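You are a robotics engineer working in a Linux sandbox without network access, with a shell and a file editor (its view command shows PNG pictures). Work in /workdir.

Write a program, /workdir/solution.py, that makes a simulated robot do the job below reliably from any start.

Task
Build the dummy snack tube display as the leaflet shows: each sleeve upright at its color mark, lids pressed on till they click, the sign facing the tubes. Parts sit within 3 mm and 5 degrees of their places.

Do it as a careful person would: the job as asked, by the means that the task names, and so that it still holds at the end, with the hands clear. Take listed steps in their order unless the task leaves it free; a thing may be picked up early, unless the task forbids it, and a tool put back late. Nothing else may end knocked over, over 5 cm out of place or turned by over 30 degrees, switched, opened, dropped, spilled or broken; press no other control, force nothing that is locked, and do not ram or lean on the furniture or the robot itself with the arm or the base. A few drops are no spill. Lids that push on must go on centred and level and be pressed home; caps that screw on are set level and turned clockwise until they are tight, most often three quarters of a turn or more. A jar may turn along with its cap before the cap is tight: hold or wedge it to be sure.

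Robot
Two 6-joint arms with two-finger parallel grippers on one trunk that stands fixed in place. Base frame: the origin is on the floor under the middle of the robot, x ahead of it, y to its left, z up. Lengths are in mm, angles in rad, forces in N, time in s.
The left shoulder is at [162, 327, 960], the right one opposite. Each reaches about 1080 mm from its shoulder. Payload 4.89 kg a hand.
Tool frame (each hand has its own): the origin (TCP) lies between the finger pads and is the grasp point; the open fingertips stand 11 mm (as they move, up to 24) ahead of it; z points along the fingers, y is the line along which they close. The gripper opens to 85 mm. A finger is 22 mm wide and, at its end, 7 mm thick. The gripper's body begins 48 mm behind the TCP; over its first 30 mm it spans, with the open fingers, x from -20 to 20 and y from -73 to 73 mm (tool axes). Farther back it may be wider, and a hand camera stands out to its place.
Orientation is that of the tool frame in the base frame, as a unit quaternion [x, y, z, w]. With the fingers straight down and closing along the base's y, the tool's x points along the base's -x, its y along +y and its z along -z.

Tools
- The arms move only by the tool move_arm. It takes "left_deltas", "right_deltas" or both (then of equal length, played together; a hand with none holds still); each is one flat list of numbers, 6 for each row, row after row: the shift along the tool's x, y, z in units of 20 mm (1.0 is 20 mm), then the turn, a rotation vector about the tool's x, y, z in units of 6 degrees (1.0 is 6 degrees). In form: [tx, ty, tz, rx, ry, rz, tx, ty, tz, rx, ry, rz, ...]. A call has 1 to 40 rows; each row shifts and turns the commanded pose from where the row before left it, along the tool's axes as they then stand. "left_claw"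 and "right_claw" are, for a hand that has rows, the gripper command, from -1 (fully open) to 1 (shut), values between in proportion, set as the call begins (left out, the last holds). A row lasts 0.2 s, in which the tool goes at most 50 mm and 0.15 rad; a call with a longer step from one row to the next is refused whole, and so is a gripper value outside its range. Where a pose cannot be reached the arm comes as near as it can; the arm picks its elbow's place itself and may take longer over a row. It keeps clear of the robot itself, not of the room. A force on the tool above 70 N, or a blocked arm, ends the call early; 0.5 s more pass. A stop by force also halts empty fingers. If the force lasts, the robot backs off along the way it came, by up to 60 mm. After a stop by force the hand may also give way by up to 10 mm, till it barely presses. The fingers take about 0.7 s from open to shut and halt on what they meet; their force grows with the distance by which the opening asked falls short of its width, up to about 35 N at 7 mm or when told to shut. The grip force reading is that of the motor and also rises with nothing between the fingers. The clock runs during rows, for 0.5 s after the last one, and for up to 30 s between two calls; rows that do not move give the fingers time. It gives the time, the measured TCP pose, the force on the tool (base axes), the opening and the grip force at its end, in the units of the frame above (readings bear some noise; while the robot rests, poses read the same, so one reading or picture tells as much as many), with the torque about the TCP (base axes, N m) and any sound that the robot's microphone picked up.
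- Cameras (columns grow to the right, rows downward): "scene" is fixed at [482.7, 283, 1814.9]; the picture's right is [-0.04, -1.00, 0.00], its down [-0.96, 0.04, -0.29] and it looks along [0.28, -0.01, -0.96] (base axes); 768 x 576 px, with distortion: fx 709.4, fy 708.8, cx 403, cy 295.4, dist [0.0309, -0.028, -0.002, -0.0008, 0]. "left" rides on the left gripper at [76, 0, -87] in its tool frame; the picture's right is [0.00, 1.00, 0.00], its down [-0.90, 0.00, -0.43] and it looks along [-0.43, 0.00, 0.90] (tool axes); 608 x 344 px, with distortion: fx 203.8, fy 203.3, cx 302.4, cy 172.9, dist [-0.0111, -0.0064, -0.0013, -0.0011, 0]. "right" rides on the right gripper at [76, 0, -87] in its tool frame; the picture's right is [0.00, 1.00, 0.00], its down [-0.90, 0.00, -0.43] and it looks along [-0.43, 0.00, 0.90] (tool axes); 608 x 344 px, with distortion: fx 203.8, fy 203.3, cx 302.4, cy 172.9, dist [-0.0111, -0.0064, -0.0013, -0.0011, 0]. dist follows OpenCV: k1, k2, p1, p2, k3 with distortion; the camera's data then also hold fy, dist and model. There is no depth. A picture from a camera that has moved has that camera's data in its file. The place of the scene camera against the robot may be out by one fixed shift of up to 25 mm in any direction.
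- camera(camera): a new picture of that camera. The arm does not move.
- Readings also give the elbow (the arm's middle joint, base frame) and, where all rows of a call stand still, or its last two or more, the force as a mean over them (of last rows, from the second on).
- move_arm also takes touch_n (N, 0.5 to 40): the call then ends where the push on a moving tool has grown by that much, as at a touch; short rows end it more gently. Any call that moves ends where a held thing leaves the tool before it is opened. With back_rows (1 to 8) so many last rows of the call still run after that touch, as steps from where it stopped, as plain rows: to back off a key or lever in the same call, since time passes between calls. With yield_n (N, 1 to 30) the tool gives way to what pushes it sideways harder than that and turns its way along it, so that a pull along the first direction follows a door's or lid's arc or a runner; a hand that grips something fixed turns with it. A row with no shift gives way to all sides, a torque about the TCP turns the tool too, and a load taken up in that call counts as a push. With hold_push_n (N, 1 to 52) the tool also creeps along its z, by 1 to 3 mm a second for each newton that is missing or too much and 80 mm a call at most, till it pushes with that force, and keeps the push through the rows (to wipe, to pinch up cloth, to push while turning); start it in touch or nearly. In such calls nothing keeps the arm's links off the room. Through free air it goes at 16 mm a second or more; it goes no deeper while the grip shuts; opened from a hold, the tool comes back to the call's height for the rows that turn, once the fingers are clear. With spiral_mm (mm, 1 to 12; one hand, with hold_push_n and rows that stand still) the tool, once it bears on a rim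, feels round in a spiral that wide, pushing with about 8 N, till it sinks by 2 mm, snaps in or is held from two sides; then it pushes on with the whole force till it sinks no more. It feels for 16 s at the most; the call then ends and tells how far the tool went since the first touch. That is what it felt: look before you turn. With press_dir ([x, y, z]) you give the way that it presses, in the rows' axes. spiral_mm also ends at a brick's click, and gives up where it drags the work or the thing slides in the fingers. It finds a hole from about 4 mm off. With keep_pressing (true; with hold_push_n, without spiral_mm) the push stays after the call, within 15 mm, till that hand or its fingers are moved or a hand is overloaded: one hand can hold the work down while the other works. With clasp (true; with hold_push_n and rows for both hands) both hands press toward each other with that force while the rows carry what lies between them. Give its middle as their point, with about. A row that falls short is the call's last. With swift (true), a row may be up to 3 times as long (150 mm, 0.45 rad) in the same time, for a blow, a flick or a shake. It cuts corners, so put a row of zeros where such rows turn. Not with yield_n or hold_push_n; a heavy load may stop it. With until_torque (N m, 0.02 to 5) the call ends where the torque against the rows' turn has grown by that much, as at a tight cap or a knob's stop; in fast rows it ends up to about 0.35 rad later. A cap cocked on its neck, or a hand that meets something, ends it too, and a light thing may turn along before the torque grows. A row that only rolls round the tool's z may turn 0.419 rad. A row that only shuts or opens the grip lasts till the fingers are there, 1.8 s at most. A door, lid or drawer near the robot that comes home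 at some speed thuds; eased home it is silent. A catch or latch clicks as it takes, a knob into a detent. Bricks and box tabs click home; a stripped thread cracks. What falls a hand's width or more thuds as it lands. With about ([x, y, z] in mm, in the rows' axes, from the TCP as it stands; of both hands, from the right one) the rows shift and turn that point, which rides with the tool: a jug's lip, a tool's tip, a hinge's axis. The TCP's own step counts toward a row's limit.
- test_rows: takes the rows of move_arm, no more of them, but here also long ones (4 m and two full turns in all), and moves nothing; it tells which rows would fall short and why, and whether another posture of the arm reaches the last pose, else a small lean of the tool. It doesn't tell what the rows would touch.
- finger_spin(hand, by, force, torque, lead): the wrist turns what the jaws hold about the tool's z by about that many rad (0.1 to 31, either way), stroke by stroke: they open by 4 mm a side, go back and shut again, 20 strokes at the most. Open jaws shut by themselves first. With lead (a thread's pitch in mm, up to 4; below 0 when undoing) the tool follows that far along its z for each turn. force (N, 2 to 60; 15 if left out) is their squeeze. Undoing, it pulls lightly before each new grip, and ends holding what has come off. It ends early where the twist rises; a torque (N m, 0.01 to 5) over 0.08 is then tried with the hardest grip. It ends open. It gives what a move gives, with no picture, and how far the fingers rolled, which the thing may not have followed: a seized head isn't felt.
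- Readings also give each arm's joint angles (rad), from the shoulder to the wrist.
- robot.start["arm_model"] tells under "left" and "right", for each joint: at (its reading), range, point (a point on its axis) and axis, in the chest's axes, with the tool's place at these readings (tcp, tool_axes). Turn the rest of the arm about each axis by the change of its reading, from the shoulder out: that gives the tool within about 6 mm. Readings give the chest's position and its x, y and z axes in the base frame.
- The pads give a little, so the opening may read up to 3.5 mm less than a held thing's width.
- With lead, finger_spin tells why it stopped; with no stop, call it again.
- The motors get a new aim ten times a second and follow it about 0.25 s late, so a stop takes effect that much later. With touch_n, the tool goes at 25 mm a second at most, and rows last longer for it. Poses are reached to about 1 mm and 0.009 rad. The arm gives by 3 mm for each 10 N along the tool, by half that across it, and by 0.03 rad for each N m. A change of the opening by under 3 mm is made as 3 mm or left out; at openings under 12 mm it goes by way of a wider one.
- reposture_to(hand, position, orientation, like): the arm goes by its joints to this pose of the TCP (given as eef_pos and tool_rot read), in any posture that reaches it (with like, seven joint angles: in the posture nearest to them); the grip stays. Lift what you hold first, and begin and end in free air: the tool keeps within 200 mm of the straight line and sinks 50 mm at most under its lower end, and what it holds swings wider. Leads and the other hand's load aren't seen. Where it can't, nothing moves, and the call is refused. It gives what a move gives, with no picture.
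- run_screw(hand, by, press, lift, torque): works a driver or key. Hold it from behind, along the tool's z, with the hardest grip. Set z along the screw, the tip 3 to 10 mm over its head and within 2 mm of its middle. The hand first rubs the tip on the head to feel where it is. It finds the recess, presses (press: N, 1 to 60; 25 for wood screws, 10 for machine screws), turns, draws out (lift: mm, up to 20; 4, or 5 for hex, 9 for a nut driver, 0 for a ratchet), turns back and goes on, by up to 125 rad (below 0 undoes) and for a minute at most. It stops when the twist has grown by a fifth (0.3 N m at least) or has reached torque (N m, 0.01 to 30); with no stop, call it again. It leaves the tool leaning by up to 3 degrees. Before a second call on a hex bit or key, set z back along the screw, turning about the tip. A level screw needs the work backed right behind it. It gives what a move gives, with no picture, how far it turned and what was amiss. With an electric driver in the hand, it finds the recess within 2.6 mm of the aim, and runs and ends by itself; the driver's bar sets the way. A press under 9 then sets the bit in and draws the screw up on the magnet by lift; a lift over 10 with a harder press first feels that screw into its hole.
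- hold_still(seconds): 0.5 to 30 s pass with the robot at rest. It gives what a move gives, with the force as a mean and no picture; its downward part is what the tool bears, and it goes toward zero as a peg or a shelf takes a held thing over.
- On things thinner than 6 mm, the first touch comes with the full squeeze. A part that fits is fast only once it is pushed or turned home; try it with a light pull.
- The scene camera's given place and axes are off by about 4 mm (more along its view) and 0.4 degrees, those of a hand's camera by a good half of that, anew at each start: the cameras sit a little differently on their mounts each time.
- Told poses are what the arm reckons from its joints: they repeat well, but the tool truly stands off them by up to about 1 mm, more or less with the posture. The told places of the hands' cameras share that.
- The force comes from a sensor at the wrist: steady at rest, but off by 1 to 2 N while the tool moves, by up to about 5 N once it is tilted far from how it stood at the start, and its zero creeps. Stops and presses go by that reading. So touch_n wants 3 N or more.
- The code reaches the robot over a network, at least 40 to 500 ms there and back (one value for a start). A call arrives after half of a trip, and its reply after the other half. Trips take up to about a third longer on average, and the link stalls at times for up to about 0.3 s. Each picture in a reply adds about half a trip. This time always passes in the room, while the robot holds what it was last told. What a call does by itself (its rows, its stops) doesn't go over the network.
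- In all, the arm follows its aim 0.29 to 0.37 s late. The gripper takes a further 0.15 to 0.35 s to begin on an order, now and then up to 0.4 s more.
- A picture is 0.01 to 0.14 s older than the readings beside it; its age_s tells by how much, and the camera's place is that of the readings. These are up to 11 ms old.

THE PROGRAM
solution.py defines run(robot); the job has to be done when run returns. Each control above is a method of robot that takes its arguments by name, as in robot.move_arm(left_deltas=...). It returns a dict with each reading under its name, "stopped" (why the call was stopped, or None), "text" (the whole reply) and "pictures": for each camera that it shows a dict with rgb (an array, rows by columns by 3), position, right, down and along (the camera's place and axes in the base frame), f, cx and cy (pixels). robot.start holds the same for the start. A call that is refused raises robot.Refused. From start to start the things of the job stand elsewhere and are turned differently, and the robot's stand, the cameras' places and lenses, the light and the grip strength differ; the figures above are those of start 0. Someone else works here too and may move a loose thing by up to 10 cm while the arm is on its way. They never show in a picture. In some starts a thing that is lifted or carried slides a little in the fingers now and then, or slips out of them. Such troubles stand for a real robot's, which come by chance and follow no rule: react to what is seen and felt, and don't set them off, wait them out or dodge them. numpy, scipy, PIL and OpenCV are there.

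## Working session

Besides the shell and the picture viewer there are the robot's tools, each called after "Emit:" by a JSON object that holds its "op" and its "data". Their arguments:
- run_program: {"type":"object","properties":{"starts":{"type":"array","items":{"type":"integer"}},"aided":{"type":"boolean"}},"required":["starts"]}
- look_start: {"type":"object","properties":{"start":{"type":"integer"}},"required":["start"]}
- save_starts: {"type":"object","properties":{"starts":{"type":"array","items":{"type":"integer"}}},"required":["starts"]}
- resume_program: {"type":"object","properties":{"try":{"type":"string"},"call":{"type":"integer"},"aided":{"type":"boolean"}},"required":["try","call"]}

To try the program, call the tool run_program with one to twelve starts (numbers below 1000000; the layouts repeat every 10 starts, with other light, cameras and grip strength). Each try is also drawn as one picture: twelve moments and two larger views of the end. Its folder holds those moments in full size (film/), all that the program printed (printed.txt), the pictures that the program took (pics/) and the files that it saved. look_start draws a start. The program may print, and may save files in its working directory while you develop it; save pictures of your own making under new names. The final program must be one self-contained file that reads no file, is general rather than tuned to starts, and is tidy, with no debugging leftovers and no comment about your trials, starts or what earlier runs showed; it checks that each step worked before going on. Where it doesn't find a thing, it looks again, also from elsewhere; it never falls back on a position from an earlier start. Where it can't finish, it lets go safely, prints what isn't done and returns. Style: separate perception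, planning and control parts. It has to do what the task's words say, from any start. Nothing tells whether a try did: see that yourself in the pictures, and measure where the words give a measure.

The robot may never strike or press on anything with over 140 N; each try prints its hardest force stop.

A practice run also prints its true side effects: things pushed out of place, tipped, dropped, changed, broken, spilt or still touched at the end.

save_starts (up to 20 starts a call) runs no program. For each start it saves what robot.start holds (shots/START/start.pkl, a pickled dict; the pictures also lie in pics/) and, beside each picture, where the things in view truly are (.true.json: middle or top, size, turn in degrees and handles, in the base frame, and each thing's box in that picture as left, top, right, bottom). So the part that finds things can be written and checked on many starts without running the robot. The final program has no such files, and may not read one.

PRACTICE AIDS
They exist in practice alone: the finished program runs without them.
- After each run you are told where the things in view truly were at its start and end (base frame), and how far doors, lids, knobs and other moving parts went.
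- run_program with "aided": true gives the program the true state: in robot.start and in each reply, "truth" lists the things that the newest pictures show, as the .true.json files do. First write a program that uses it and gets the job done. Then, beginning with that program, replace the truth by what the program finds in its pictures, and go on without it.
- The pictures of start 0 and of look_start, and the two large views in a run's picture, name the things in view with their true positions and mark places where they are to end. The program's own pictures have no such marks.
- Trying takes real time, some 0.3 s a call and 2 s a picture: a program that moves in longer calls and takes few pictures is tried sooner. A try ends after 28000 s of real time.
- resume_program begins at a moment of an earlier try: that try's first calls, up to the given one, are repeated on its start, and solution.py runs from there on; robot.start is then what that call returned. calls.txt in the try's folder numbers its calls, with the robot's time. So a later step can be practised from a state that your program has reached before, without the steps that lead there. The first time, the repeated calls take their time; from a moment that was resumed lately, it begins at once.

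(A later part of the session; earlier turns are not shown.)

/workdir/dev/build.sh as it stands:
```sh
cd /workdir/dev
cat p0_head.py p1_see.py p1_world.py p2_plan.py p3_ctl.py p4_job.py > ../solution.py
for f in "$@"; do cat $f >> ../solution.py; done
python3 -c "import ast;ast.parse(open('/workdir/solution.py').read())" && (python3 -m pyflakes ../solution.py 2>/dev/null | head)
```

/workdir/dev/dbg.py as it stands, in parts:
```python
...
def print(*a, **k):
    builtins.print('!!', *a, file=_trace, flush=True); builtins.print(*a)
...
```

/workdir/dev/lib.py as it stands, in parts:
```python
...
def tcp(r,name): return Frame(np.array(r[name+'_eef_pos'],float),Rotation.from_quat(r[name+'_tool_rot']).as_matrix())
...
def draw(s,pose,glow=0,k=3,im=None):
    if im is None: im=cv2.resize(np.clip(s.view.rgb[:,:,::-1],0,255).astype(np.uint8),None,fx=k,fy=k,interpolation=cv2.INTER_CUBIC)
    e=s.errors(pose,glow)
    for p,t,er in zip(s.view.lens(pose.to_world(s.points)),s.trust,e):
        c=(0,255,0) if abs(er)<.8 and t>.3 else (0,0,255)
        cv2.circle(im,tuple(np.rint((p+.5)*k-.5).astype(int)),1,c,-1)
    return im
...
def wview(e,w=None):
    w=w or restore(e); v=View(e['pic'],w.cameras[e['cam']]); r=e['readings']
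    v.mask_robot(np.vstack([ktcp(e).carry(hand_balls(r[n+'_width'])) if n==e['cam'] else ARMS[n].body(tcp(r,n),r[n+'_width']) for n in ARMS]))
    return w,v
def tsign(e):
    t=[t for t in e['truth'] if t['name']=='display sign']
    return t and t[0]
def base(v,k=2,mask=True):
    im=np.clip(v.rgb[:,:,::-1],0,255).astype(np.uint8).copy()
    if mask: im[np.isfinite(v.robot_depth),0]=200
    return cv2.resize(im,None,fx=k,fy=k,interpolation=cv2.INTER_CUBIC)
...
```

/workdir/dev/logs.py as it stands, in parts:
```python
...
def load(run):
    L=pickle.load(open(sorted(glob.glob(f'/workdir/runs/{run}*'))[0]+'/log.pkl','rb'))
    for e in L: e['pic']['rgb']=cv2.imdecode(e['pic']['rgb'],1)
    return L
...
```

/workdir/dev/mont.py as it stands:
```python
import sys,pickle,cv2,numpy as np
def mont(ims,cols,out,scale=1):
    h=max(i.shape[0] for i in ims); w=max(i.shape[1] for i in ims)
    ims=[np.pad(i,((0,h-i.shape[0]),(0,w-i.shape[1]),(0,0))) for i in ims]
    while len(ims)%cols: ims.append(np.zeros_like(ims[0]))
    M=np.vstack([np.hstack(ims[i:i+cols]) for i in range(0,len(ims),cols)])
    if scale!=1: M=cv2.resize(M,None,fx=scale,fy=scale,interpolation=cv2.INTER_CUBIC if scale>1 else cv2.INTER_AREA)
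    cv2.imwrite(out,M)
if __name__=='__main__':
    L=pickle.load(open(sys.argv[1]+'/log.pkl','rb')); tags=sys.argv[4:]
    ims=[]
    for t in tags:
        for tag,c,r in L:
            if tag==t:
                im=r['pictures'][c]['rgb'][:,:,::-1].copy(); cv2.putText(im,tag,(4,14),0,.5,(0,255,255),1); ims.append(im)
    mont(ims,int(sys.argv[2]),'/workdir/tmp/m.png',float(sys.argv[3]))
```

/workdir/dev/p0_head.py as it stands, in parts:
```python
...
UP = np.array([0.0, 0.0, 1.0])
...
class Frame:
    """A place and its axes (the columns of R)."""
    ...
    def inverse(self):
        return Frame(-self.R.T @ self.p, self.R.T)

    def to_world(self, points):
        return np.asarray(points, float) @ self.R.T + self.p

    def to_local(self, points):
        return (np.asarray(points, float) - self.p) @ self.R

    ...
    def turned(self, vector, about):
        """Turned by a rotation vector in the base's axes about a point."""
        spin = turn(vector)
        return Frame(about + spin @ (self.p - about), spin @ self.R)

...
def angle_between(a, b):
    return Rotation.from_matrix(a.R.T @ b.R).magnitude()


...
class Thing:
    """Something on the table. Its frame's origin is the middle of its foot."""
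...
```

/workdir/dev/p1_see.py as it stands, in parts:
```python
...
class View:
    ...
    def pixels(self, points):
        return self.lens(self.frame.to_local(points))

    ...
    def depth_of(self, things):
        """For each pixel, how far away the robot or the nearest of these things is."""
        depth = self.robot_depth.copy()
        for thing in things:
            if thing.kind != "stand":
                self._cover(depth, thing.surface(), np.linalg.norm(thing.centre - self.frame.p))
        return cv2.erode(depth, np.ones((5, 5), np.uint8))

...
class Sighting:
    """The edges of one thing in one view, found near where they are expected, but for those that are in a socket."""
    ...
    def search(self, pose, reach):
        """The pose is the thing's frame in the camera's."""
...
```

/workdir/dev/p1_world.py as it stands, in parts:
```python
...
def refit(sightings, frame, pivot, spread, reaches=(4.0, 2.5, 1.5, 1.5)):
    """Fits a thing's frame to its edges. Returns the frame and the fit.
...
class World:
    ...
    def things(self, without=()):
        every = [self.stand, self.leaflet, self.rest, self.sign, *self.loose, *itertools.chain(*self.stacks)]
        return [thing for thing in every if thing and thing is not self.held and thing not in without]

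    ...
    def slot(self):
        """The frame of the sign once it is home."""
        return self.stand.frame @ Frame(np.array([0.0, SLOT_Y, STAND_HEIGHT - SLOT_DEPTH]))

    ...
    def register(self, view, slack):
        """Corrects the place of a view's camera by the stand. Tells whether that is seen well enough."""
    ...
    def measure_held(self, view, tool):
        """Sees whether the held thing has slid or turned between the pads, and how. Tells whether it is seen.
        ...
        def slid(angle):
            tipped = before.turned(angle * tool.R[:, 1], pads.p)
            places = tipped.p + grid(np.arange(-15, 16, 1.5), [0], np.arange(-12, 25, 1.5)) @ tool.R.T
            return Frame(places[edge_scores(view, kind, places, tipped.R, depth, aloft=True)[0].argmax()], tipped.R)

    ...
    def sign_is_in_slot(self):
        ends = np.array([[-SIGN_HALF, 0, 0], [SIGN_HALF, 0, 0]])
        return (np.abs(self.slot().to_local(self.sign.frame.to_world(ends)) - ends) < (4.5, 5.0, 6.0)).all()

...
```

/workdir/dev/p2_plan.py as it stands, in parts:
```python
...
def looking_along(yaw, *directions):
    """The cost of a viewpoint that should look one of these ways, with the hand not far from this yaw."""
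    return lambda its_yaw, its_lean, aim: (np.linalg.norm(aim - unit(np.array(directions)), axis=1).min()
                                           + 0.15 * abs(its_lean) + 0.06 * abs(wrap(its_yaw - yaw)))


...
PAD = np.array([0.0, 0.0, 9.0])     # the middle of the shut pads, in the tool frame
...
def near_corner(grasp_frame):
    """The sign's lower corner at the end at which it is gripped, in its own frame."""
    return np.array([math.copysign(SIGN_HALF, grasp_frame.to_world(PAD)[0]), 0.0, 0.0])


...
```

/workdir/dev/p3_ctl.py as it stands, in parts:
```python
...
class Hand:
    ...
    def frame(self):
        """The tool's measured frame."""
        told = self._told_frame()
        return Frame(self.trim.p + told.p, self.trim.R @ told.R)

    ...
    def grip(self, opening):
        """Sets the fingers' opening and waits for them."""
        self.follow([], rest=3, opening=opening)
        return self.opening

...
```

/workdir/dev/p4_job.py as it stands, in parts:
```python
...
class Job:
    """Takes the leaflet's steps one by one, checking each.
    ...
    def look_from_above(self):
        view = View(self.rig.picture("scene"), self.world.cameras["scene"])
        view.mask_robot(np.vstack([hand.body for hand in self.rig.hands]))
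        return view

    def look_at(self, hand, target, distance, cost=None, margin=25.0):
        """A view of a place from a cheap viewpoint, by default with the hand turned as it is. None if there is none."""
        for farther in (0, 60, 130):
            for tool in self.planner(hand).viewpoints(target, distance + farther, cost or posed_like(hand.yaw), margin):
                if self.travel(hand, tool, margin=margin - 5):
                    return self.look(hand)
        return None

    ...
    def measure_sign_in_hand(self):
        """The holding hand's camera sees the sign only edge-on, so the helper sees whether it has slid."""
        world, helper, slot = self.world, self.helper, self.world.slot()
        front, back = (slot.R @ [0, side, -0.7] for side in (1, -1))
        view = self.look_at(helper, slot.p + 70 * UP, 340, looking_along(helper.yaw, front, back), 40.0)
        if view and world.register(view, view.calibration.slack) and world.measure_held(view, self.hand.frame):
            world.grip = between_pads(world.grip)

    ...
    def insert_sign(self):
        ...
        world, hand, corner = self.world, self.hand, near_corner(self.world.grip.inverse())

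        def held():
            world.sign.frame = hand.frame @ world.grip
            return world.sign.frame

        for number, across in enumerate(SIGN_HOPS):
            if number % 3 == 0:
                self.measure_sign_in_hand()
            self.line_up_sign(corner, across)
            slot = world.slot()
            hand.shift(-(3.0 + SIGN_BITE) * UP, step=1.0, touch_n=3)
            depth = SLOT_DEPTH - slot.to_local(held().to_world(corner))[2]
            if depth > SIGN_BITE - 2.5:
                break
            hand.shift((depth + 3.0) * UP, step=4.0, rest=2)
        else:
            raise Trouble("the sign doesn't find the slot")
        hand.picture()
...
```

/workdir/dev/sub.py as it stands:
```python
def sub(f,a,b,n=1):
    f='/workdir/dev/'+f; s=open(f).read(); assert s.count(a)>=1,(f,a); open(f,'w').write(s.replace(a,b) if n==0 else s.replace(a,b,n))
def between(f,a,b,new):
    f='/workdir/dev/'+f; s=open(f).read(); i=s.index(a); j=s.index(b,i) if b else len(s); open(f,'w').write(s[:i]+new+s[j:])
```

```bash
cd /workdir/dev; python3 - <<'E'
from sub import *
sub('p4_job.py','''so the helper sees whether it has slid."""''','''so another one sees whether it has slid."""''')
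sub('p4_job.py','''        view = self.look_at(helper, slot.p + 70 * UP, 340, looking_along(helper.yaw, front, back), 40.0)
        if view and world.register(view, view.calibration.slack) and''','''        view = (self.look_at(helper, slot.p + 70 * UP, 340, looking_along(helper.yaw, front, back), 40.0)
                or self.look_from_above())
        if world.register(view, view.calibration.slack) and''')
sub('p4_job.py','''        held()
        self.measure_sign_in_hand()
        if not world.sign_is_in_slot():''','''        grip = world.grip
        self.measure_sign_in_hand()
        if angle_between(grip, world.grip) < 0.02:      # with its foot hidden, only a turn can be told
            world.grip = grip
        held()
        if not world.sign_is_in_slot():''')
E
cat > x_signonly.py <<'E'

SLIDE = 5.0
_ns = Job.next_step
def _only(job):
    out = _ns(job)
    if out and out[0].startswith('adding'):
        return None if job.sign_home else ("setting up the sign", job.add_sign)
    return out
Job.next_step = _only
_gs = Job.grip_sign
def _grip(job, hand, move, views):
    _gs(job, hand, move, views)
    if hand is job.hand:
        w = job.world; s = hand.frame @ w.grip; end = np.sign(near_corner(w.grip.inverse())[0])
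        w.grip = hand.frame.inverse() @ s.turned(end * math.radians(SLIDE) * s.R[:, 1], hand.frame.to_world(PAD))
Job.grip_sign = _grip
_ms = Job.measure_sign_in_hand
def _meas(job):
    job.look_from_above()
    _ms(job)
Job.measure_sign_in_hand = _meas
E
sh build.sh dbg.py x_signonly.py
```

```text
(no output)
```

Emit:
{"op": "run_program", "data": {"starts": [83,93,73,63], "aided": true}}

```text
start 83: the program ran to its end; ended at 257 s after 108 calls; force stops 0; side effects: none; picture: runs/045_start83/film.png
truly, at the start (base frame, mm): display stand middle [851.0, 446.0, 751.0], turned -91.0 degrees; ballast weight middle [656.0, 307.0, 754.0], turned 160.0 degrees; wooden core middle [972.0, 466.0, 781.0], turned 116.0 degrees; green sleeve middle [710.0, 441.0, 783.0], turned 141.0 degrees; ballast weight middle [756.0, 173.0, 754.0], turned -173.0 degrees; wooden core middle [973.0, 265.0, 781.0], turned -42.0 degrees; pink sleeve middle [856.0, 688.0, 783.0], turned -175.0 degrees; ballast weight middle [909.0, 168.0, 754.0], turned 94.0 degrees; wooden core middle [986.0, 665.0, 781.0], turned -162.0 degrees; blue sleeve middle [690.0, 585.0, 783.0], turned -99.0 degrees; display sign middle [796.0, -123.0, 835.0], turned -146.0 degrees; tube lid middle [700.0, 14.0, 747.0], turned -34.0 degrees; tube lid middle [823.0, 87.0, 747.0], turned -166.0 degrees; tube lid middle [998.0, 71.0, 747.0], turned 53.0 degrees; sign rest middle [795.0, -120.0, 750.0], turned -56.0 degrees
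truly, at the end (base frame, mm): display stand middle [851.0, 446.0, 751.0], turned -91.0 degrees; ballast weight middle [656.0, 307.0, 754.0], turned 160.0 degrees; wooden core middle [972.0, 466.0, 781.0], turned 116.0 degrees; green sleeve middle [710.0, 441.0, 783.0], turned 141.0 degrees; ballast weight middle [756.0, 173.0, 754.0], turned -173.0 degrees; wooden core middle [973.0, 265.0, 781.0], turned -42.0 degrees; pink sleeve middle [856.0, 688.0, 783.0], turned -175.0 degrees; ballast weight middle [909.0, 168.0, 754.0], turned 94.0 degrees; wooden core middle [986.0, 665.0, 781.0], turned -162.0 degrees; blue sleeve middle [690.0, 585.0, 783.0], turned -99.0 degrees; display sign middle [895.0, 446.0, 836.0], turned -91.0 degrees; tube lid middle [700.0, 14.0, 747.0], turned -34.0 degrees; tube lid middle [823.0, 87.0, 747.0], turned -166.0 degrees; tube lid middle [998.0, 71.0, 747.0], turned 53.0 degrees
setting up the sign: the sign can't be taken
setting up the sign: the sign can't be taken
Not done: weight 1, weight 2, weight 3, core 1, core 2, core 3, sleeve 1, sleeve 2, sleeve 3, lid 1, lid 2, lid 3, the press on lid 1, the press on lid 2, the press on lid 3.
t=257 cpu=42 pics=45

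start 93: the program ran to its end; ended at 455 s after 233 calls; force stops 0; side effects: none; picture: runs/045_start93/film.png
truly, at the start (base frame, mm): display stand middle [851.0, 446.0, 751.0], turned -91.0 degrees; ballast weight middle [656.0, 307.0, 754.0], turned 160.0 degrees; wooden core middle [972.0, 466.0, 781.0], turned 116.0 degrees; green sleeve middle [710.0, 441.0, 783.0], turned 141.0 degrees; ballast weight middle [756.0, 173.0, 754.0], turned -173.0 degrees; wooden core middle [973.0, 265.0, 781.0], turned -42.0 degrees; pink sleeve middle [856.0, 688.0, 783.0], turned -175.0 degrees; ballast weight middle [909.0, 168.0, 754.0], turned 94.0 degrees; wooden core middle [986.0, 665.0, 781.0], turned -162.0 degrees; blue sleeve middle [690.0, 585.0, 783.0], turned -99.0 degrees; display sign middle [796.0, -123.0, 835.0], turned -146.0 degrees; tube lid middle [700.0, 14.0, 747.0], turned -34.0 degrees; tube lid middle [823.0, 87.0, 747.0], turned -166.0 degrees; tube lid middle [998.0, 71.0, 747.0], turned 53.0 degrees; mold panel middle [818.0, -443.0, 773.0], turned 0.0 degrees; mold panel middle [818.0, -407.0, 773.0], turned 0.0 degrees
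truly, at the end (base frame, mm): display stand middle [851.0, 446.0, 751.0], turned -91.0 degrees; ballast weight middle [656.0, 307.0, 754.0], turned 160.0 degrees; wooden core middle [972.0, 466.0, 781.0], turned 116.0 degrees; green sleeve middle [710.0, 441.0, 783.0], turned 141.0 degrees; ballast weight middle [756.0, 173.0, 754.0], turned -173.0 degrees; wooden core middle [973.0, 265.0, 781.0], turned -42.0 degrees; pink sleeve middle [856.0, 688.0, 783.0], turned -175.0 degrees; ballast weight middle [909.0, 168.0, 754.0], turned 94.0 degrees; wooden core middle [986.0, 665.0, 781.0], turned -162.0 degrees; blue sleeve middle [690.0, 585.0, 783.0], turned -99.0 degrees; display sign middle [896.0, 446.0, 836.0], turned -91.0 degrees; tube lid middle [700.0, 14.0, 747.0], turned -34.0 degrees; tube lid middle [823.0, 87.0, 747.0], turned -166.0 degrees; tube lid middle [998.0, 71.0, 747.0], turned 53.0 degrees
setting up the sign: the sign can't be taken
setting up the sign: the sign can't be taken
setting up the sign: the sign doesn't go down the slot
setting up the sign: the sign doesn't go down the slot
setting up the sign: the sign doesn't go down the slot
Not done: weight 1, weight 2, weight 3, core 1, core 2, core 3, sleeve 1, sleeve 2, sleeve 3, lid 1, lid 2, lid 3, the press on lid 1, the press on lid 2, the press on lid 3.
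t=455 cpu=71 pics=105

start 73: the program ran to its end; ended at 313 s after 150 calls; force stops 0; side effects: none; picture: runs/045_start73/film.png
truly, at the start (base frame, mm): display stand middle [851.0, 446.0, 751.0], turned -91.0 degrees; ballast weight middle [656.0, 307.0, 754.0], turned 160.0 degrees; wooden core middle [972.0, 466.0, 781.0], turned 116.0 degrees; green sleeve middle [710.0, 441.0, 783.0], turned 141.0 degrees; ballast weight middle [756.0, 173.0, 754.0], turned -173.0 degrees; wooden core middle [973.0, 265.0, 781.0], turned -42.0 degrees; pink sleeve middle [856.0, 688.0, 783.0], turned -175.0 degrees; ballast weight middle [909.0, 168.0, 754.0], turned 94.0 degrees; wooden core middle [986.0, 665.0, 781.0], turned -162.0 degrees; blue sleeve middle [690.0, 585.0, 783.0], turned -99.0 degrees; display sign middle [796.0, -123.0, 835.0], turned -146.0 degrees; tube lid middle [700.0, 14.0, 747.0], turned -34.0 degrees; tube lid middle [823.0, 87.0, 747.0], turned -166.0 degrees; tube lid middle [998.0, 71.0, 747.0], turned 53.0 degrees
truly, at the end (base frame, mm): display stand middle [851.0, 446.0, 751.0], turned -91.0 degrees; ballast weight middle [656.0, 307.0, 754.0], turned 160.0 degrees; wooden core middle [972.0, 466.0, 781.0], turned 116.0 degrees; green sleeve middle [710.0, 441.0, 783.0], turned 141.0 degrees; ballast weight middle [756.0, 173.0, 754.0], turned -173.0 degrees; wooden core middle [973.0, 265.0, 781.0], turned -42.0 degrees; pink sleeve middle [856.0, 688.0, 783.0], turned -175.0 degrees; ballast weight middle [909.0, 168.0, 754.0], turned 94.0 degrees; wooden core middle [986.0, 665.0, 781.0], turned -162.0 degrees; blue sleeve middle [690.0, 585.0, 783.0], turned -99.0 degrees; display sign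 middle [896.0, 446.0, 836.0], turned -91.0 degrees; tube lid middle [700.0, 14.0, 747.0], turned -34.0 degrees; tube lid middle [823.0, 87.0, 747.0], turned -166.0 degrees; tube lid middle [998.0, 71.0, 747.0], turned 53.0 degrees
setting up the sign: the sign can't be taken
Not done: weight 1, weight 2, weight 3, core 1, core 2, core 3, sleeve 1, sleeve 2, sleeve 3, lid 1, lid 2, lid 3, the press on lid 1, the press on lid 2, the press on lid 3.
t=313 cpu=48 pics=65

start 63: the program ran to its end; ended at 224 s after 103 calls; force stops 0; side effects: none; picture: runs/045_start63/film.png
truly, at the start (base frame, mm): display stand middle [851.0, 446.0, 751.0], turned -91.0 degrees; ballast weight middle [656.0, 307.0, 754.0], turned 160.0 degrees; wooden core middle [972.0, 466.0, 781.0], turned 116.0 degrees; green sleeve middle [710.0, 441.0, 783.0], turned 141.0 degrees; ballast weight middle [756.0, 173.0, 754.0], turned -173.0 degrees; wooden core middle [973.0, 265.0, 781.0], turned -42.0 degrees; pink sleeve middle [856.0, 688.0, 783.0], turned -175.0 degrees; ballast weight middle [909.0, 168.0, 754.0], turned 94.0 degrees; wooden core middle [986.0, 665.0, 781.0], turned -162.0 degrees; blue sleeve middle [690.0, 585.0, 783.0], turned -99.0 degrees; display sign middle [796.0, -123.0, 835.0], turned -146.0 degrees; tube lid middle [700.0, 14.0, 747.0], turned -34.0 degrees; tube lid middle [823.0, 87.0, 747.0], turned -166.0 degrees; tube lid middle [998.0, 71.0, 747.0], turned 53.0 degrees; sign rest middle [795.0, -120.0, 750.0], turned -56.0 degrees
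truly, at the end (base frame, mm): display stand middle [851.0, 445.0, 751.0], turned -91.0 degrees; ballast weight middle [656.0, 307.0, 754.0], turned 160.0 degrees; wooden core middle [972.0, 466.0, 781.0], turned 116.0 degrees; green sleeve middle [710.0, 441.0, 783.0], turned 141.0 degrees; ballast weight middle [756.0, 173.0, 754.0], turned -173.0 degrees; wooden core middle [973.0, 265.0, 781.0], turned -42.0 degrees; pink sleeve middle [856.0, 688.0, 783.0], turned -175.0 degrees; ballast weight middle [909.0, 168.0, 754.0], turned 94.0 degrees; wooden core middle [986.0, 665.0, 781.0], turned -162.0 degrees; blue sleeve middle [690.0, 585.0, 783.0], turned -99.0 degrees; display sign middle [896.0, 445.0, 836.0], turned -91.0 degrees; tube lid middle [700.0, 14.0, 747.0], turned -34.0 degrees; tube lid middle [823.0, 87.0, 747.0], turned -166.0 degrees; tube lid middle [998.0, 71.0, 747.0], turned 53.0 degrees
setting up the sign: the sign can't be taken
setting up the sign: the sign can't be taken
Not done: weight 1, weight 2, weight 3, core 1, core 2, core 3, sleeve 1, sleeve 2, sleeve 3, lid 1, lid 2, lid 3, the press on lid 1, the press on lid 2, the press on lid 3.
t=224 cpu=43 pics=45
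```

```bash
cd /workdir/dev; for s in 83 93 73 63; do echo "== $s"; awk '/setting up the sign/{f=1} f' ../runs/045_start$s/trace.txt | grep -E "^!!|measure_held|register|true sign in|scene|insert_sign.*TOUCH" | sed -e 's/  */ /g' | cut -c1-130 | awk '/steady/{exit} {print}' | uniq | head -$([ $s = 93 ] && echo 60 || echo 24); done
```

```text
== 83
!! setting up the sign: the sign can't be taken
 measure_held True same err[ 0.3 0.8 -0.5] tilt 0
 # 27 scene add_sign/insert_sign cpu 33
 true sign in slot [-1.8 -0.1 37. ] tilt 5
 true sign in slot [-1.8 -0.1 36. ] tilt 5
 register True [ 1.5 1.2 -2.3]
 measure_held True SLID [-13.7 0.1 7.2] 5.2 err[ 0.6 -0.5 1. ] tilt 5
 true sign in slot [-1.8 -0.1 36. ] tilt 5
 true sign in slot [-2.8 -1.1 29. ] tilt 5
 true sign in slot [-2.8 -0.1 18. ] tilt 5
 . 200.0 add_sign/insert_sign l n7 touch=5 p[898.2 515.9 918.7] e[0.1 0.4 3.3] r[ 4 -3 -2] F[-0.3 0.4 0.9] T[ 0 -2 -1] w2.9/21.1 T
 true sign in slot [-0.8 -0.1 0. ] tilt 0
 # 33 scene add_sign/insert_sign cpu 37
 true sign in slot [-0.8 -0.1 0. ] tilt 0
 register True [ 1.2 1.1 -2.2]
 measure_held True same err[ 0.7 0.2 -0.3] tilt 0
 true sign in slot [-0.7 -4.1 0. ] tilt 3
 true sign in slot [-0.9 2.9 0. ] tilt 2
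 true sign in slot [0.1 4. 0. ] tilt 3
 true sign in slot [0.1 3. 0. ] tilt 2
 true sign in slot [-0.8 -2.1 0. ] tilt 1
 register True [ 4.4 -1.8 -3.3]
 true sign in slot [-0.8 -2.1 0. ] tilt 1
 register True [ 3. -3.8 -3.3]
== 93
!! setting up the sign: the sign can't be taken
 measure_held True same err[-0.4 -0.1 0.8] tilt 0
 # 27 scene add_sign/insert_sign cpu 32
 true sign in slot [ 2.2 -0. 36. ] tilt 5
 # 28 scene insert_sign/measure_sign_in_hand cpu 32
 true sign in slot [ 2.2 -0. 36. ] tilt 5
 register True [-0.4 -7. 12.3]
 measure_held True SLID [16.2 -0. 0.4] 4.9 err[0.7 1.6 1. ] tilt 5
 true sign in slot [ 2.2 -0. 36. ] tilt 4
 true sign in slot [ 3.2 -1. 29. ] tilt 4
 true sign in slot [ 2.2 -0. 18. ] tilt 4
 . 186.1 add_sign/insert_sign l n7 touch=5 p[895.5 356. 923.7] e[ 0.3 -0.7 7.8] r[3 1 2] F[-0.6 0.5 0.9] T[ -6 -11 -4] w3.0/26.8 T
 true sign in slot [ 0.2 -0. 0. ] tilt 0
 # 33 scene add_sign/insert_sign cpu 37
 true sign in slot [ 0.2 -0. 0. ] tilt 0
 # 34 scene insert_sign/measure_sign_in_hand cpu 37
 true sign in slot [ 0.2 -0. 0. ] tilt 0
 register True [-0.4 -7. 12.2]
 measure_held True SLID [ 11.8 -0.2 -13. ] 5.8 err[ 0.2 -6.6 10.5] tilt 0
!! setting up the sign: the sign doesn't go down the slot
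 # 35 scene add_sign/insert_sign cpu 41
 true sign in slot [-6.8 -1.2 29. ] tilt 11
 # 36 scene insert_sign/measure_sign_in_hand cpu 42
 true sign in slot [-6.8 -1.2 28. ] tilt 11
 register True [-0.5 -7.1 12.4]
 measure_held True SLID [-12.3 1. 10.4] 6.1 err[-1. -2.2 8. ] tilt 11
 true sign in slot [-6.8 -1.2 28. ] tilt 11
 true sign in slot [ 1.2 -0. 28. ] tilt 5
 true sign in slot [ 0.2 -1. 21. ] tilt 5
 true sign in slot [ 0.2 -1. 11. ] tilt 5
 . 215.6 add_sign/insert_sign l n7 touch=5 p[895.3 357.4 923.7] e[ 0.5 -0.7 9.6] r[3 0 2] F[-0.3 0.4 1.1] T[ -9 -10 -3] w3.0/27.2 
 true sign in slot [-0.8 -1.1 0. ] tilt 0
 # 42 scene add_sign/insert_sign cpu 46
 true sign in slot [-0.8 -1.1 0. ] tilt 0
 # 43 scene insert_sign/measure_sign_in_hand cpu 46
 true sign in slot [-0.8 -1.1 0. ] tilt 0
 register True [-0.4 -7. 12.2]
 measure_held True SLID [ 12.9 -0. -14.5] 7.4 err[ 0.6 -7.5 13. ] tilt 0
!! setting up the sign: the sign doesn't go down the slot
 # 44 scene add_sign/insert_sign cpu 51
 true sign in slot [-8.8 -1.2 27. ] tilt 13
 # 45 scene insert_sign/measure_sign_in_hand cpu 51
 true sign in slot [-8.8 -1.2 26. ] tilt 13
 register True [-0.5 -7.2 12.5]
 measure_held True SLID [-13.5 1.2 15. ] 7.6 err[-0.7 -1.9 7.7] tilt 13
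 true sign in slot [-8.8 -1.2 26. ] tilt 13
 true sign in slot [ 0.2 -0. 29. ] tilt 5
 true sign in slot [ 1.2 -1. 23. ] tilt 5
 true sign in slot [ 1.2 -0. 13. ] tilt 5
 . 246.4 add_sign/insert_sign l n7 touch=5 p[895.2 357. 924. ] e[-0.5 -0.4 9.4] r[ 2 -2 1] F[-0.3 0.7 0.6] T[-11 -8 -1] w3.0/26.7 
 true sign in slot [-0.8 -1.1 0. ] tilt 0
 # 51 scene add_sign/insert_sign cpu 56
 true sign in slot [-0.8 -1.1 0. ] tilt 0
 # 52 scene insert_sign/measure_sign_in_hand cpu 56
 true sign in slot [-0.8 -1.1 0. ] tilt 0
 register True [-0.4 -7. 12.2]
 measure_held True SLID [ 8.3 -0. -10.7] 5.9 err[ 0.6 -4.4 11.2] tilt 0
!! setting up the sign: the sign doesn't go down the slot
 # 53 scene add_sign/insert_sign cpu 59
 true sign in slot [-4.8 -0.1 27. ] tilt 11
== 73
!! setting up the sign: the sign can't be taken
 measure_held True same err[-1. -0.5 0.3] tilt 0
 # 25 scene add_sign/insert_sign cpu 35
 true sign in slot [ 3.2 0. 35. ] tilt 5
 # 26 scene insert_sign/measure_sign_in_hand cpu 35
 true sign in slot [ 3.2 0. 35. ] tilt 5
 register True [ 4.4 -3.4 14.9]
 measure_held True SLID [-15.8 1. -6.1] 4.8 err[ 0.3 0.6 -0.5] tilt 5
 true sign in slot [ 3.2 0. 35. ] tilt 5
 true sign in slot [ 2.2 -1. 29. ] tilt 5
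 true sign in slot [ 2.2 -0. 19. ] tilt 5
 . 182.9 add_sign/insert_sign l n7 touch=5 p[895.4 371.6 917.3] e[-0. -0.8 2.4] r[13 0 -2] F[-1. 1.3 3.2] T[-16 -11 -13] w2.9/39.7
 true sign in slot [-0.8 -0.1 0. ] tilt 0
 # 31 scene add_sign/insert_sign cpu 40
 true sign in slot [-0.8 -0.1 0. ] tilt 0
 # 32 scene insert_sign/measure_sign_in_hand cpu 40
 true sign in slot [-0.8 -0.1 0. ] tilt 0
 register True [ 4.4 -3.4 14.8]
 measure_held True same err[-0.9 1.2 0. ] tilt 0
 true sign in slot [-0.9 3.9 0. ] tilt 3
 true sign in slot [-0.8 1.9 0. ] tilt 2
 true sign in slot [-0.8 -1.1 0. ] tilt 0
 true sign in slot [-0.8 -3.1 0. ] tilt 1
 register True [-1.2 0.3 0.6]
== 63
!! setting up the sign: the sign can't be taken
 measure_held True same err[-0. -0.3 0.6] tilt 0
 # 27 scene add_sign/insert_sign cpu 33
 true sign in slot [ 3.2 1. 36. ] tilt 5
 # 28 scene insert_sign/measure_sign_in_hand cpu 33
 true sign in slot [ 4.2 1. 36. ] tilt 5
 register True [-0.5 -6.2 15.5]
 measure_held True SLID [17.5 -0.4 0.4] 4.8 err[ 0.7 -0.6 -0.6] tilt 5
 true sign in slot [ 4.2 0. 36. ] tilt 5
 true sign in slot [ 3.2 -1. 31. ] tilt 5
 true sign in slot [ 3.2 0. 22. ] tilt 5
 . 181.8 add_sign/insert_sign l n7 touch=5 p[895.2 356. 918.1] e[-0.3 -1. 2.5] r[ 8 1 -2] F[-0.1 -1. 0.8] T[21 -4 5] w2.9/38.0 TOU
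 true sign in slot [-0.8 -1.1 1. ] tilt 1
 # 33 scene add_sign/insert_sign cpu 38
 true sign in slot [-1.8 -1.1 1. ] tilt 1
 # 34 scene insert_sign/measure_sign_in_hand cpu 38
 true sign in slot [-1.8 -1.1 1. ] tilt 1
 register True [-0.5 -6.2 15.5]
 measure_held True same err[ 1.3 -2.1 -2. ] tilt 1
 true sign in slot [-0.7 -4.1 0. ] tilt 3
 true sign in slot [-0.9 2.9 0. ] tilt 2
 true sign in slot [-0.9 4.9 -1. ] tilt 4
 true sign in slot [-0.9 3.9 0. ] tilt 3
 true sign in slot [-0.9 2.9 0. ] tilt 3
```

```bash
cd /workdir/dev; cat logs.py | head -20; cat > t_sg.py <<'E'
from lib import *
L=load('045_start93'); ims=[]
for i in (28,34):
    e=L[i]; w,v=wview(e); w.register(v,v.calibration.slack)
    tool=tcp(e['readings'],w.holder); w.held.frame=tool@w.grip
    depth=v.depth_of(w.things())
    for k in range(2):
        s=Sighting(v,'sign',depth,w.stand,aloft=True); pose=v.frame.inverse()@w.held.frame; s.search(pose,1.5)
        im=draw(s,pose,0,4,base(v,4)); c=(v.pixels(w.held.centre)*4).astype(int)
        ims.append(im[max(c[1]-200,0):c[1]+200,max(c[0]-380,0):c[0]+380]); w.measure_held(v,tool)
cv2.imwrite('/workdir/tmp/m.png',np.vstack([np.hstack(ims[:2]),np.hstack(ims[2:])]))
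E
python3 t_sg.py; grep -n "class Sighting" -A62 p1_see.py; grep -n '"sign"' p1_see.py
```

```text
import pickle,cv2,numpy as np,sys,glob
sys.path.insert(0,'/workdir/dev')
from mont import mont
def load(run):
    L=pickle.load(open(sorted(glob.glob(f'/workdir/runs/{run}*'))[0]+'/log.pkl','rb'))
    for e in L: e['pic']['rgb']=cv2.imdecode(e['pic']['rgb'],1)
    return L
if __name__=='__main__':
    L=load(sys.argv[1]); ims=[]
    for t in sys.argv[4:]:
        for i,e in enumerate(L):
            if e['tag']==t or str(i)==t:
                im=e['pic']['rgb'][:,:,::-1].copy()
                if im.shape[0]>400: im=cv2.resize(im,(459,344),interpolation=cv2.INTER_AREA)
                cv2.putText(im,f"{i} {e['tag']}",(4,14),0,.5,(0,255,255),1); ims.append(im)
    mont(ims,int(sys.argv[2]),'/workdir/tmp/m.png',float(sys.argv[3]))
303:class Sighting:
304-    """The edges of one thing in one view, found near where they are expected, but for those that are in a socket."""
305-
306-    def __init__(self, view, kind, depth, socket=None, aloft=False):
307-        self.view, self.kind, self.depth, self.socket, self.aloft = view, kind, depth, socket, aloft
308-
309-    def search(self, pose, reach):
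310-        """The pose is the thing's frame in the camera's."""
311-        edges = outline(self.kind, pose.inverse().p[None], aloft=self.aloft)
312-        local = pose.to_world(edges.points[0])
313-        sunk = self.socket is not None and self.socket.distance(self.view.frame.to_world(local)) < 1
314-        edges = edges.first(edges.in_sight[0] & self.view.unhidden(local, self.depth) & np.logical_not(sunk))
315-        self.points = edges.points
316-        pixels = self.view.lens(pose.to_world(edges.points))
317-        normals = unit(self.view.lens(pose.to_world(edges.points + 0.2 * edges.tangents)) - pixels)[:, ::-1] * [1, -1]
318-        out = self.view.lens(pose.to_world(edges.points + 0.2 * edges.outward)) - pixels
319-        self.normals = normals * np.where((normals * out).sum(1) < 0, -1, 1)[:, None]
320-        offsets = strengths = brighter = np.zeros(0)
321-        if len(pixels):
322-            offsets, strengths, brighter = self.view.find_edges(pixels, self.normals, edges.tints, reach)
323-        self.glow = np.tanh(brighter / 30)
324-        self.found = pixels + offsets[:, None] * self.normals
325-        self.trust = strengths ** 2 / (strengths ** 2 + 12.0 ** 2)
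326-
327-    def errors(self, pose, glow=0.0):
328-        """In pixels along the normals. Bright things look wider by the glow."""
329-        return ((self.view.lens(pose.to_world(self.points)) - self.found) * self.normals).sum(1) + glow * self.glow
330-
331-
332-@dataclass
333-class Fit:
334-    values: np.ndarray
335-    spread: np.ndarray      # what is left of each value's uncertainty
336-    match: float            # the share of the edges in sight that were found where they belong
337-    count: int
338-
339-
340-def adjust(sightings, model, spread, reaches=(4.0, 2.5, 1.5, 1.5), start=None):
341-    """Fits values, each near zero within its spread, so that the edges meet those in the pictures.
342-
343-    For the values, the model gives each sighting's (pose, glow).
344-    """
345-    spread = np.array(spread, float)
346-    values = np.zeros(len(spread)) if start is None else np.array(start, float)
347-
348-    def errors(at):
349-        return np.concatenate([s.errors(*placed) for s, placed in zip(sightings, model(at))])
350-
351-    for reach in reaches:
352-        for sighting, (pose, _) in zip(sightings, model(values)):
353-            sighting.search(pose, reach)
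354-        trust, error = np.concatenate([s.trust for s in sightings]), errors(values)
355-        slopes = np.stack([(errors(values + 0.01 * step) - error) * 100 for step in np.diag(spread)], 1)
356-        move = np.zeros(len(spread))
357-        for scale in np.array([0.6, 0.4, 0.3, 0.3]) * reach:
358-            weights = 1.5 * trust / (1 + ((error + slopes @ move) / scale) ** 2) ** 2
359-            information = slopes.T @ (weights[:, None] * slopes) + np.eye(len(spread))
360-            move = -np.linalg.solve(information, slopes.T @ (weights * error) + values / spread)
361-        values = values + move * spread
362-    match = (trust * (np.abs(errors(values)) < 0.8)).sum() / max(len(trust), 1)
363-    return Fit(values, spread * np.sqrt(np.diag(np.linalg.inv(information))), match, len(trust))
364-
365-
291:    elif kind == "sign":
299:                       for piece in face_edges(eyes, 2 * spacing, "sign", side, ANY_TINT)[1:]]
```

View /workdir/tmp/m.png

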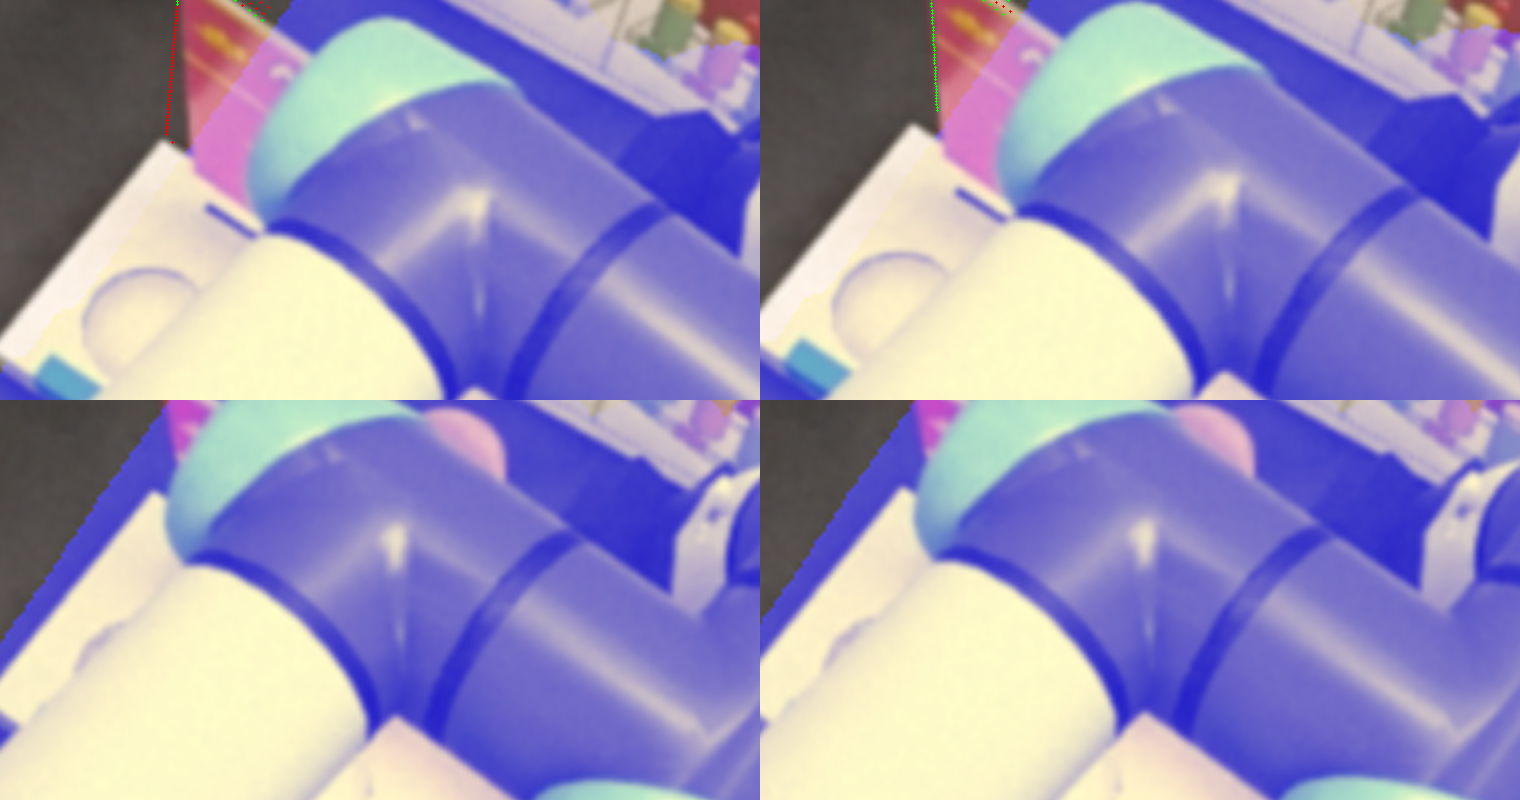

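```bash
cd /workdir/dev; cat > mk_sg.py <<'E'
from lib import *
import os
out=[]
for d in sorted(glob.glob('/workdir/runs/0*')):
    n=os.path.basename(d)
    if int(n[:3])<26 or not os.path.exists(d+'/log.pkl'): continue
    if 'setting up the sign' not in open(d+'/trace.txt').read(): continue
    L=pickle.load(open(d+'/log.pkl','rb')); k=0
    for i,e in enumerate(L):
        if e['tag']=='measure_sign_in_hand/look_at' or e['cam']=='scene' and e['tag']=='add_sign/insert_sign':
            e['pic']['rgb']=cv2.imdecode(e['pic']['rgb'],1); out.append((n,i,e))
pickle.dump(out,open('/workdir/tmp/sg.pkl','wb')); print(len(out))
E
python3 mk_sg.py
cat > t_sg.py <<'E'
from lib import *
import copy
C=pickle.load(open('/workdir/tmp/sg.pkl','rb'))
prep=[]
for n,i,e in C:
    w,v=wview(e); t=tsign(e)
    if not t or not w.register(v,v.calibration.slack): print(n,i,'noreg'); continue
    tool=tcp(e['readings'],w.holder); s=tool@w.grip; err=Thing('sign',s).centre-t['centre']
    sl=w.slot(); post=sl.to_local(t['centre'])[2]<100
    pads=tool@Frame(np.array([0,0,8.])); slack=np.array([3, 0.8, 3, 0.003, 0.025, 0.003])
    f=refit([Sighting(v,'sign',v.depth_of(w.things()),w.stand,aloft=True)],s,pads,[*slack*[0.2, 1, 0.2, 1, 0.15, 1],.3],(2.5,2,1.5,1.5))[1]
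    g=w.grip; w.measure_held(v,tool); e2=w.held.centre-t['centre']
    print(n,i,e['cam'][0],'post' if post else 'pre ',f"n{f.count} m{f.match:.2f} e{np.linalg.norm(err):.1f}", '' if w.grip is g else f"SLID pad{(w.grip.to_local(PAD)-g.to_local(PAD))[::2].round(1)} {np.degrees(angle_between(g,w.grip)):.1f} -> e{np.linalg.norm(e2):.1f}")
E
python3 t_sg.py | awk '{printf "%s%s", $0, (NR%2? "  |  ":"\n")}' | sed 's/_start/:/g'
```

```text
96
026:40 94 r pre  n242 m0.59 e1.1   |  026:40 99 r post n61 m0.58 e0.3 
026:41 90 r pre  n332 m0.64 e0.6   |  026:41 95 r post n257 m0.62 e1.0 
026:42 94 r pre  n240 m0.53 e0.7   |  026:42 99 r post n81 m0.54 e0.9 SLID pad[-1. -0.] 0.1 -> e1.8
026:44 148 r pre  n239 m0.67 e0.6   |  026:44 153 r post n210 m0.76 e0.6 
026:45 100 r pre  n318 m0.79 e1.0   |  026:45 105 r post n257 m0.84 e1.3 
026:46 130 r pre  n166 m0.39 e5.5 SLID pad[-1.6 -3.7] 3.0 -> e4.7  |  026:46 136 r post n71 m0.56 e1.6 
031:48 50 l pre  n237 m0.62 e0.3   |  031:48 55 l post n218 m0.60 e0.7 
032:44 106 r pre  n267 m0.82 e0.5   |  032:44 111 r post n215 m0.83 e1.0 
032:47 99 l pre  n193 m0.67 e1.4   |  032:47 104 l post n94 m0.64 e0.7 
032:49 106 r pre  n241 m0.52 e0.9   |  032:49 111 r post n207 m0.64 e0.8 
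036:51 169 r pre  n331 m0.75 e1.0   |  036:51 175 r post n257 m0.64 e1.3 
036:52 128 r pre  n232 m0.65 e0.6   |  036:52 133 r post n77 m0.62 e0.4 
036:55 142 r pre  n326 m0.82 e1.0   |  036:55 148 r post n260 m0.83 e1.5 
036:56 125 r pre  n173 m0.60 e1.0   |  036:56 130 r post n82 m0.46 e0.6 
037:54 142 r pre  n246 m0.43 e1.1 SLID pad[-2.7 -2.5] 0.1 -> e4.6  |  037:54 147 r post n212 m0.24 e0.8 SLID pad[-1.9 -4.7] 0.0 -> e4.9
037:57 126 l pre  n176 m0.67 e0.8   |  037:57 131 l post n97 m0.65 e0.9 
037:58 153 l pre  n254 m0.56 e1.1   |  037:58 158 l post n216 m0.74 e0.5 
037:59 135 r pre  n239 m0.56 e1.2   |  037:59 140 r post n203 m0.50 e1.1 
038:46 20 r pre  n167 m0.64 e1.0   |  038:46 25 r post n79 m0.65 e0.7 
040:50 96 r pre  n239 m0.57 e1.1   |  040:50 101 r post n116 m0.47 e0.5 
041:60 94 r pre  n238 m0.68 e0.9   |  041:60 100 r post n66 m0.57 e0.8 
041:61 99 r pre  n324 m0.62 e0.7 SLID pad[0.4 1.2] 0.2 -> e2.9  |  041:61 104 r post n260 m0.54 e0.7 
041:62 106 r pre  n238 m0.67 e0.4   |  041:62 111 r post n84 m0.64 e0.5 
041:64 110 r pre  n242 m0.70 e1.3   |  041:64 115 r post n203 m0.67 e0.7 
041:65 101 r pre  n319 m0.74 e1.1   |  041:65 107 r post n257 m0.76 e0.8 
041:65 137 r pre  n305 m0.71 e1.1   |  041:65 142 r post n255 m0.52 e1.5 
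041:66 97 r pre  n169 m0.49 e0.7 SLID pad[ 3.5 -1.5] 0.1 -> e4.0  |  041:66 103 r post n79 m0.17 e2.3 SLID pad[ -4.7 -12. ] 0.7 -> e13.9
041:66 104 r pre  n164 m0.25 e8.2 SLID pad[4.7 1. ] 0.1 -> e7.6  |  041:66 109 r post n74 m0.32 e2.7 SLID pad[ -4.  -12.1] 0.1 -> e14.3
041:66 110 r pre  n153 m0.30 e14.6 SLID pad[-1.1 15.5] 2.1 -> e2.0  |  041:66 116 r post n152 m0.59 e3.4 
041:67 133 l pre  n158 m0.60 e0.8 SLID pad[-3.8  1.2] 0.0 -> e4.6  |  041:67 138 l post n92 m0.65 e3.8 
041:68 97 l pre  n239 m0.66 e0.6   |  041:68 103 l post n211 m0.65 e0.4 
041:69 98 r pre  n238 m0.60 e0.5   |  041:69 103 r post n205 m0.61 e0.9 
042:65 102 r pre  n328 m0.73 e0.8   |  042:65 108 r post n256 m0.77 e0.2 
042:66 99 r pre  n163 m0.62 e0.7   |  042:66 104 r post n123 m0.62 e0.7 
042:67 104 l pre  n156 m0.69 e0.2   |  042:67 109 l post n91 m0.64 e0.6 
044:70 133 r pre  n240 m0.66 e0.3   |  044:70 139 r post n115 m0.64 e0.6 SLID pad[-0.8 -1.9] 0.0 -> e1.6
044:71 135 r pre  n316 m0.23 e8.0 SLID pad[1.3 0.6] 4.8 -> e0.8  |  044:71 141 r post n257 m0.72 e0.4 
044:72 124 r pre  n237 m0.67 e1.1   |  044:72 129 r post n79 m0.60 e1.2 SLID pad[-2.5  0. ] 0.0 -> e3.7
044:75 151 r pre  n316 m0.68 e0.6   |  044:75 156 r post n256 m0.60 e0.6 
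044:77 145 l pre  n182 m0.63 e0.2   |  044:77 150 l post n93 m0.61 e0.6 
045:63 27 s pre  n179 m0.17 e9.6 SLID pad[-1.8  1.8] 4.5 -> e2.2  |  045:63 33 s post n113 m0.72 e3.2 
045:73 25 s pre  n277 m0.34 e10.2 SLID pad[-0.1 -5.6] 5.3 -> e5.9  |  045:73 31 s post n195 m0.67 e0.8 
045:83 27 s pre  n286 m0.49 e9.1 SLID pad[-1.  -1.6] 5.7 -> e1.4  |  045:83 28 r pre  n223 m0.13 e9.9 SLID pad[-0.7  0.1] 5.2 -> e1.2
045:83 33 s post n196 m0.67 e0.6   |  045:83 34 r post n237 m0.62 e0.6 
045:93 27 s pre  n94 m0.19 e11.1 SLID pad[0.5 1.2] 4.6 -> e2.1  |  045:93 33 s post n8 m0.37 e5.1 SLID pad[ 0.1 11.2] 2.5 -> e4.9
045:93 35 s pre  n129 m0.38 e12.1 SLID pad[-0.2 10.1] 6.2 -> e8.1  |  045:93 42 s post n4 m0.37 e7.2 SLID pad[  1.8 -14.8] 7.4 -> e13.5
045:93 44 s pre  n140 m0.37 e14.7 SLID pad[-0.5 16.8] 7.7 -> e6.5  |  045:93 51 s post n0 m0.00 e6.7 SLID pad[  1.6 -13.1] 5.0 -> e13.6
045:93 53 s pre  n132 m0.40 e12.4 SLID pad[-2.3 14. ] 6.5 -> e7.0  |  045:93 60 s post n0 m0.00 e5.0 
```

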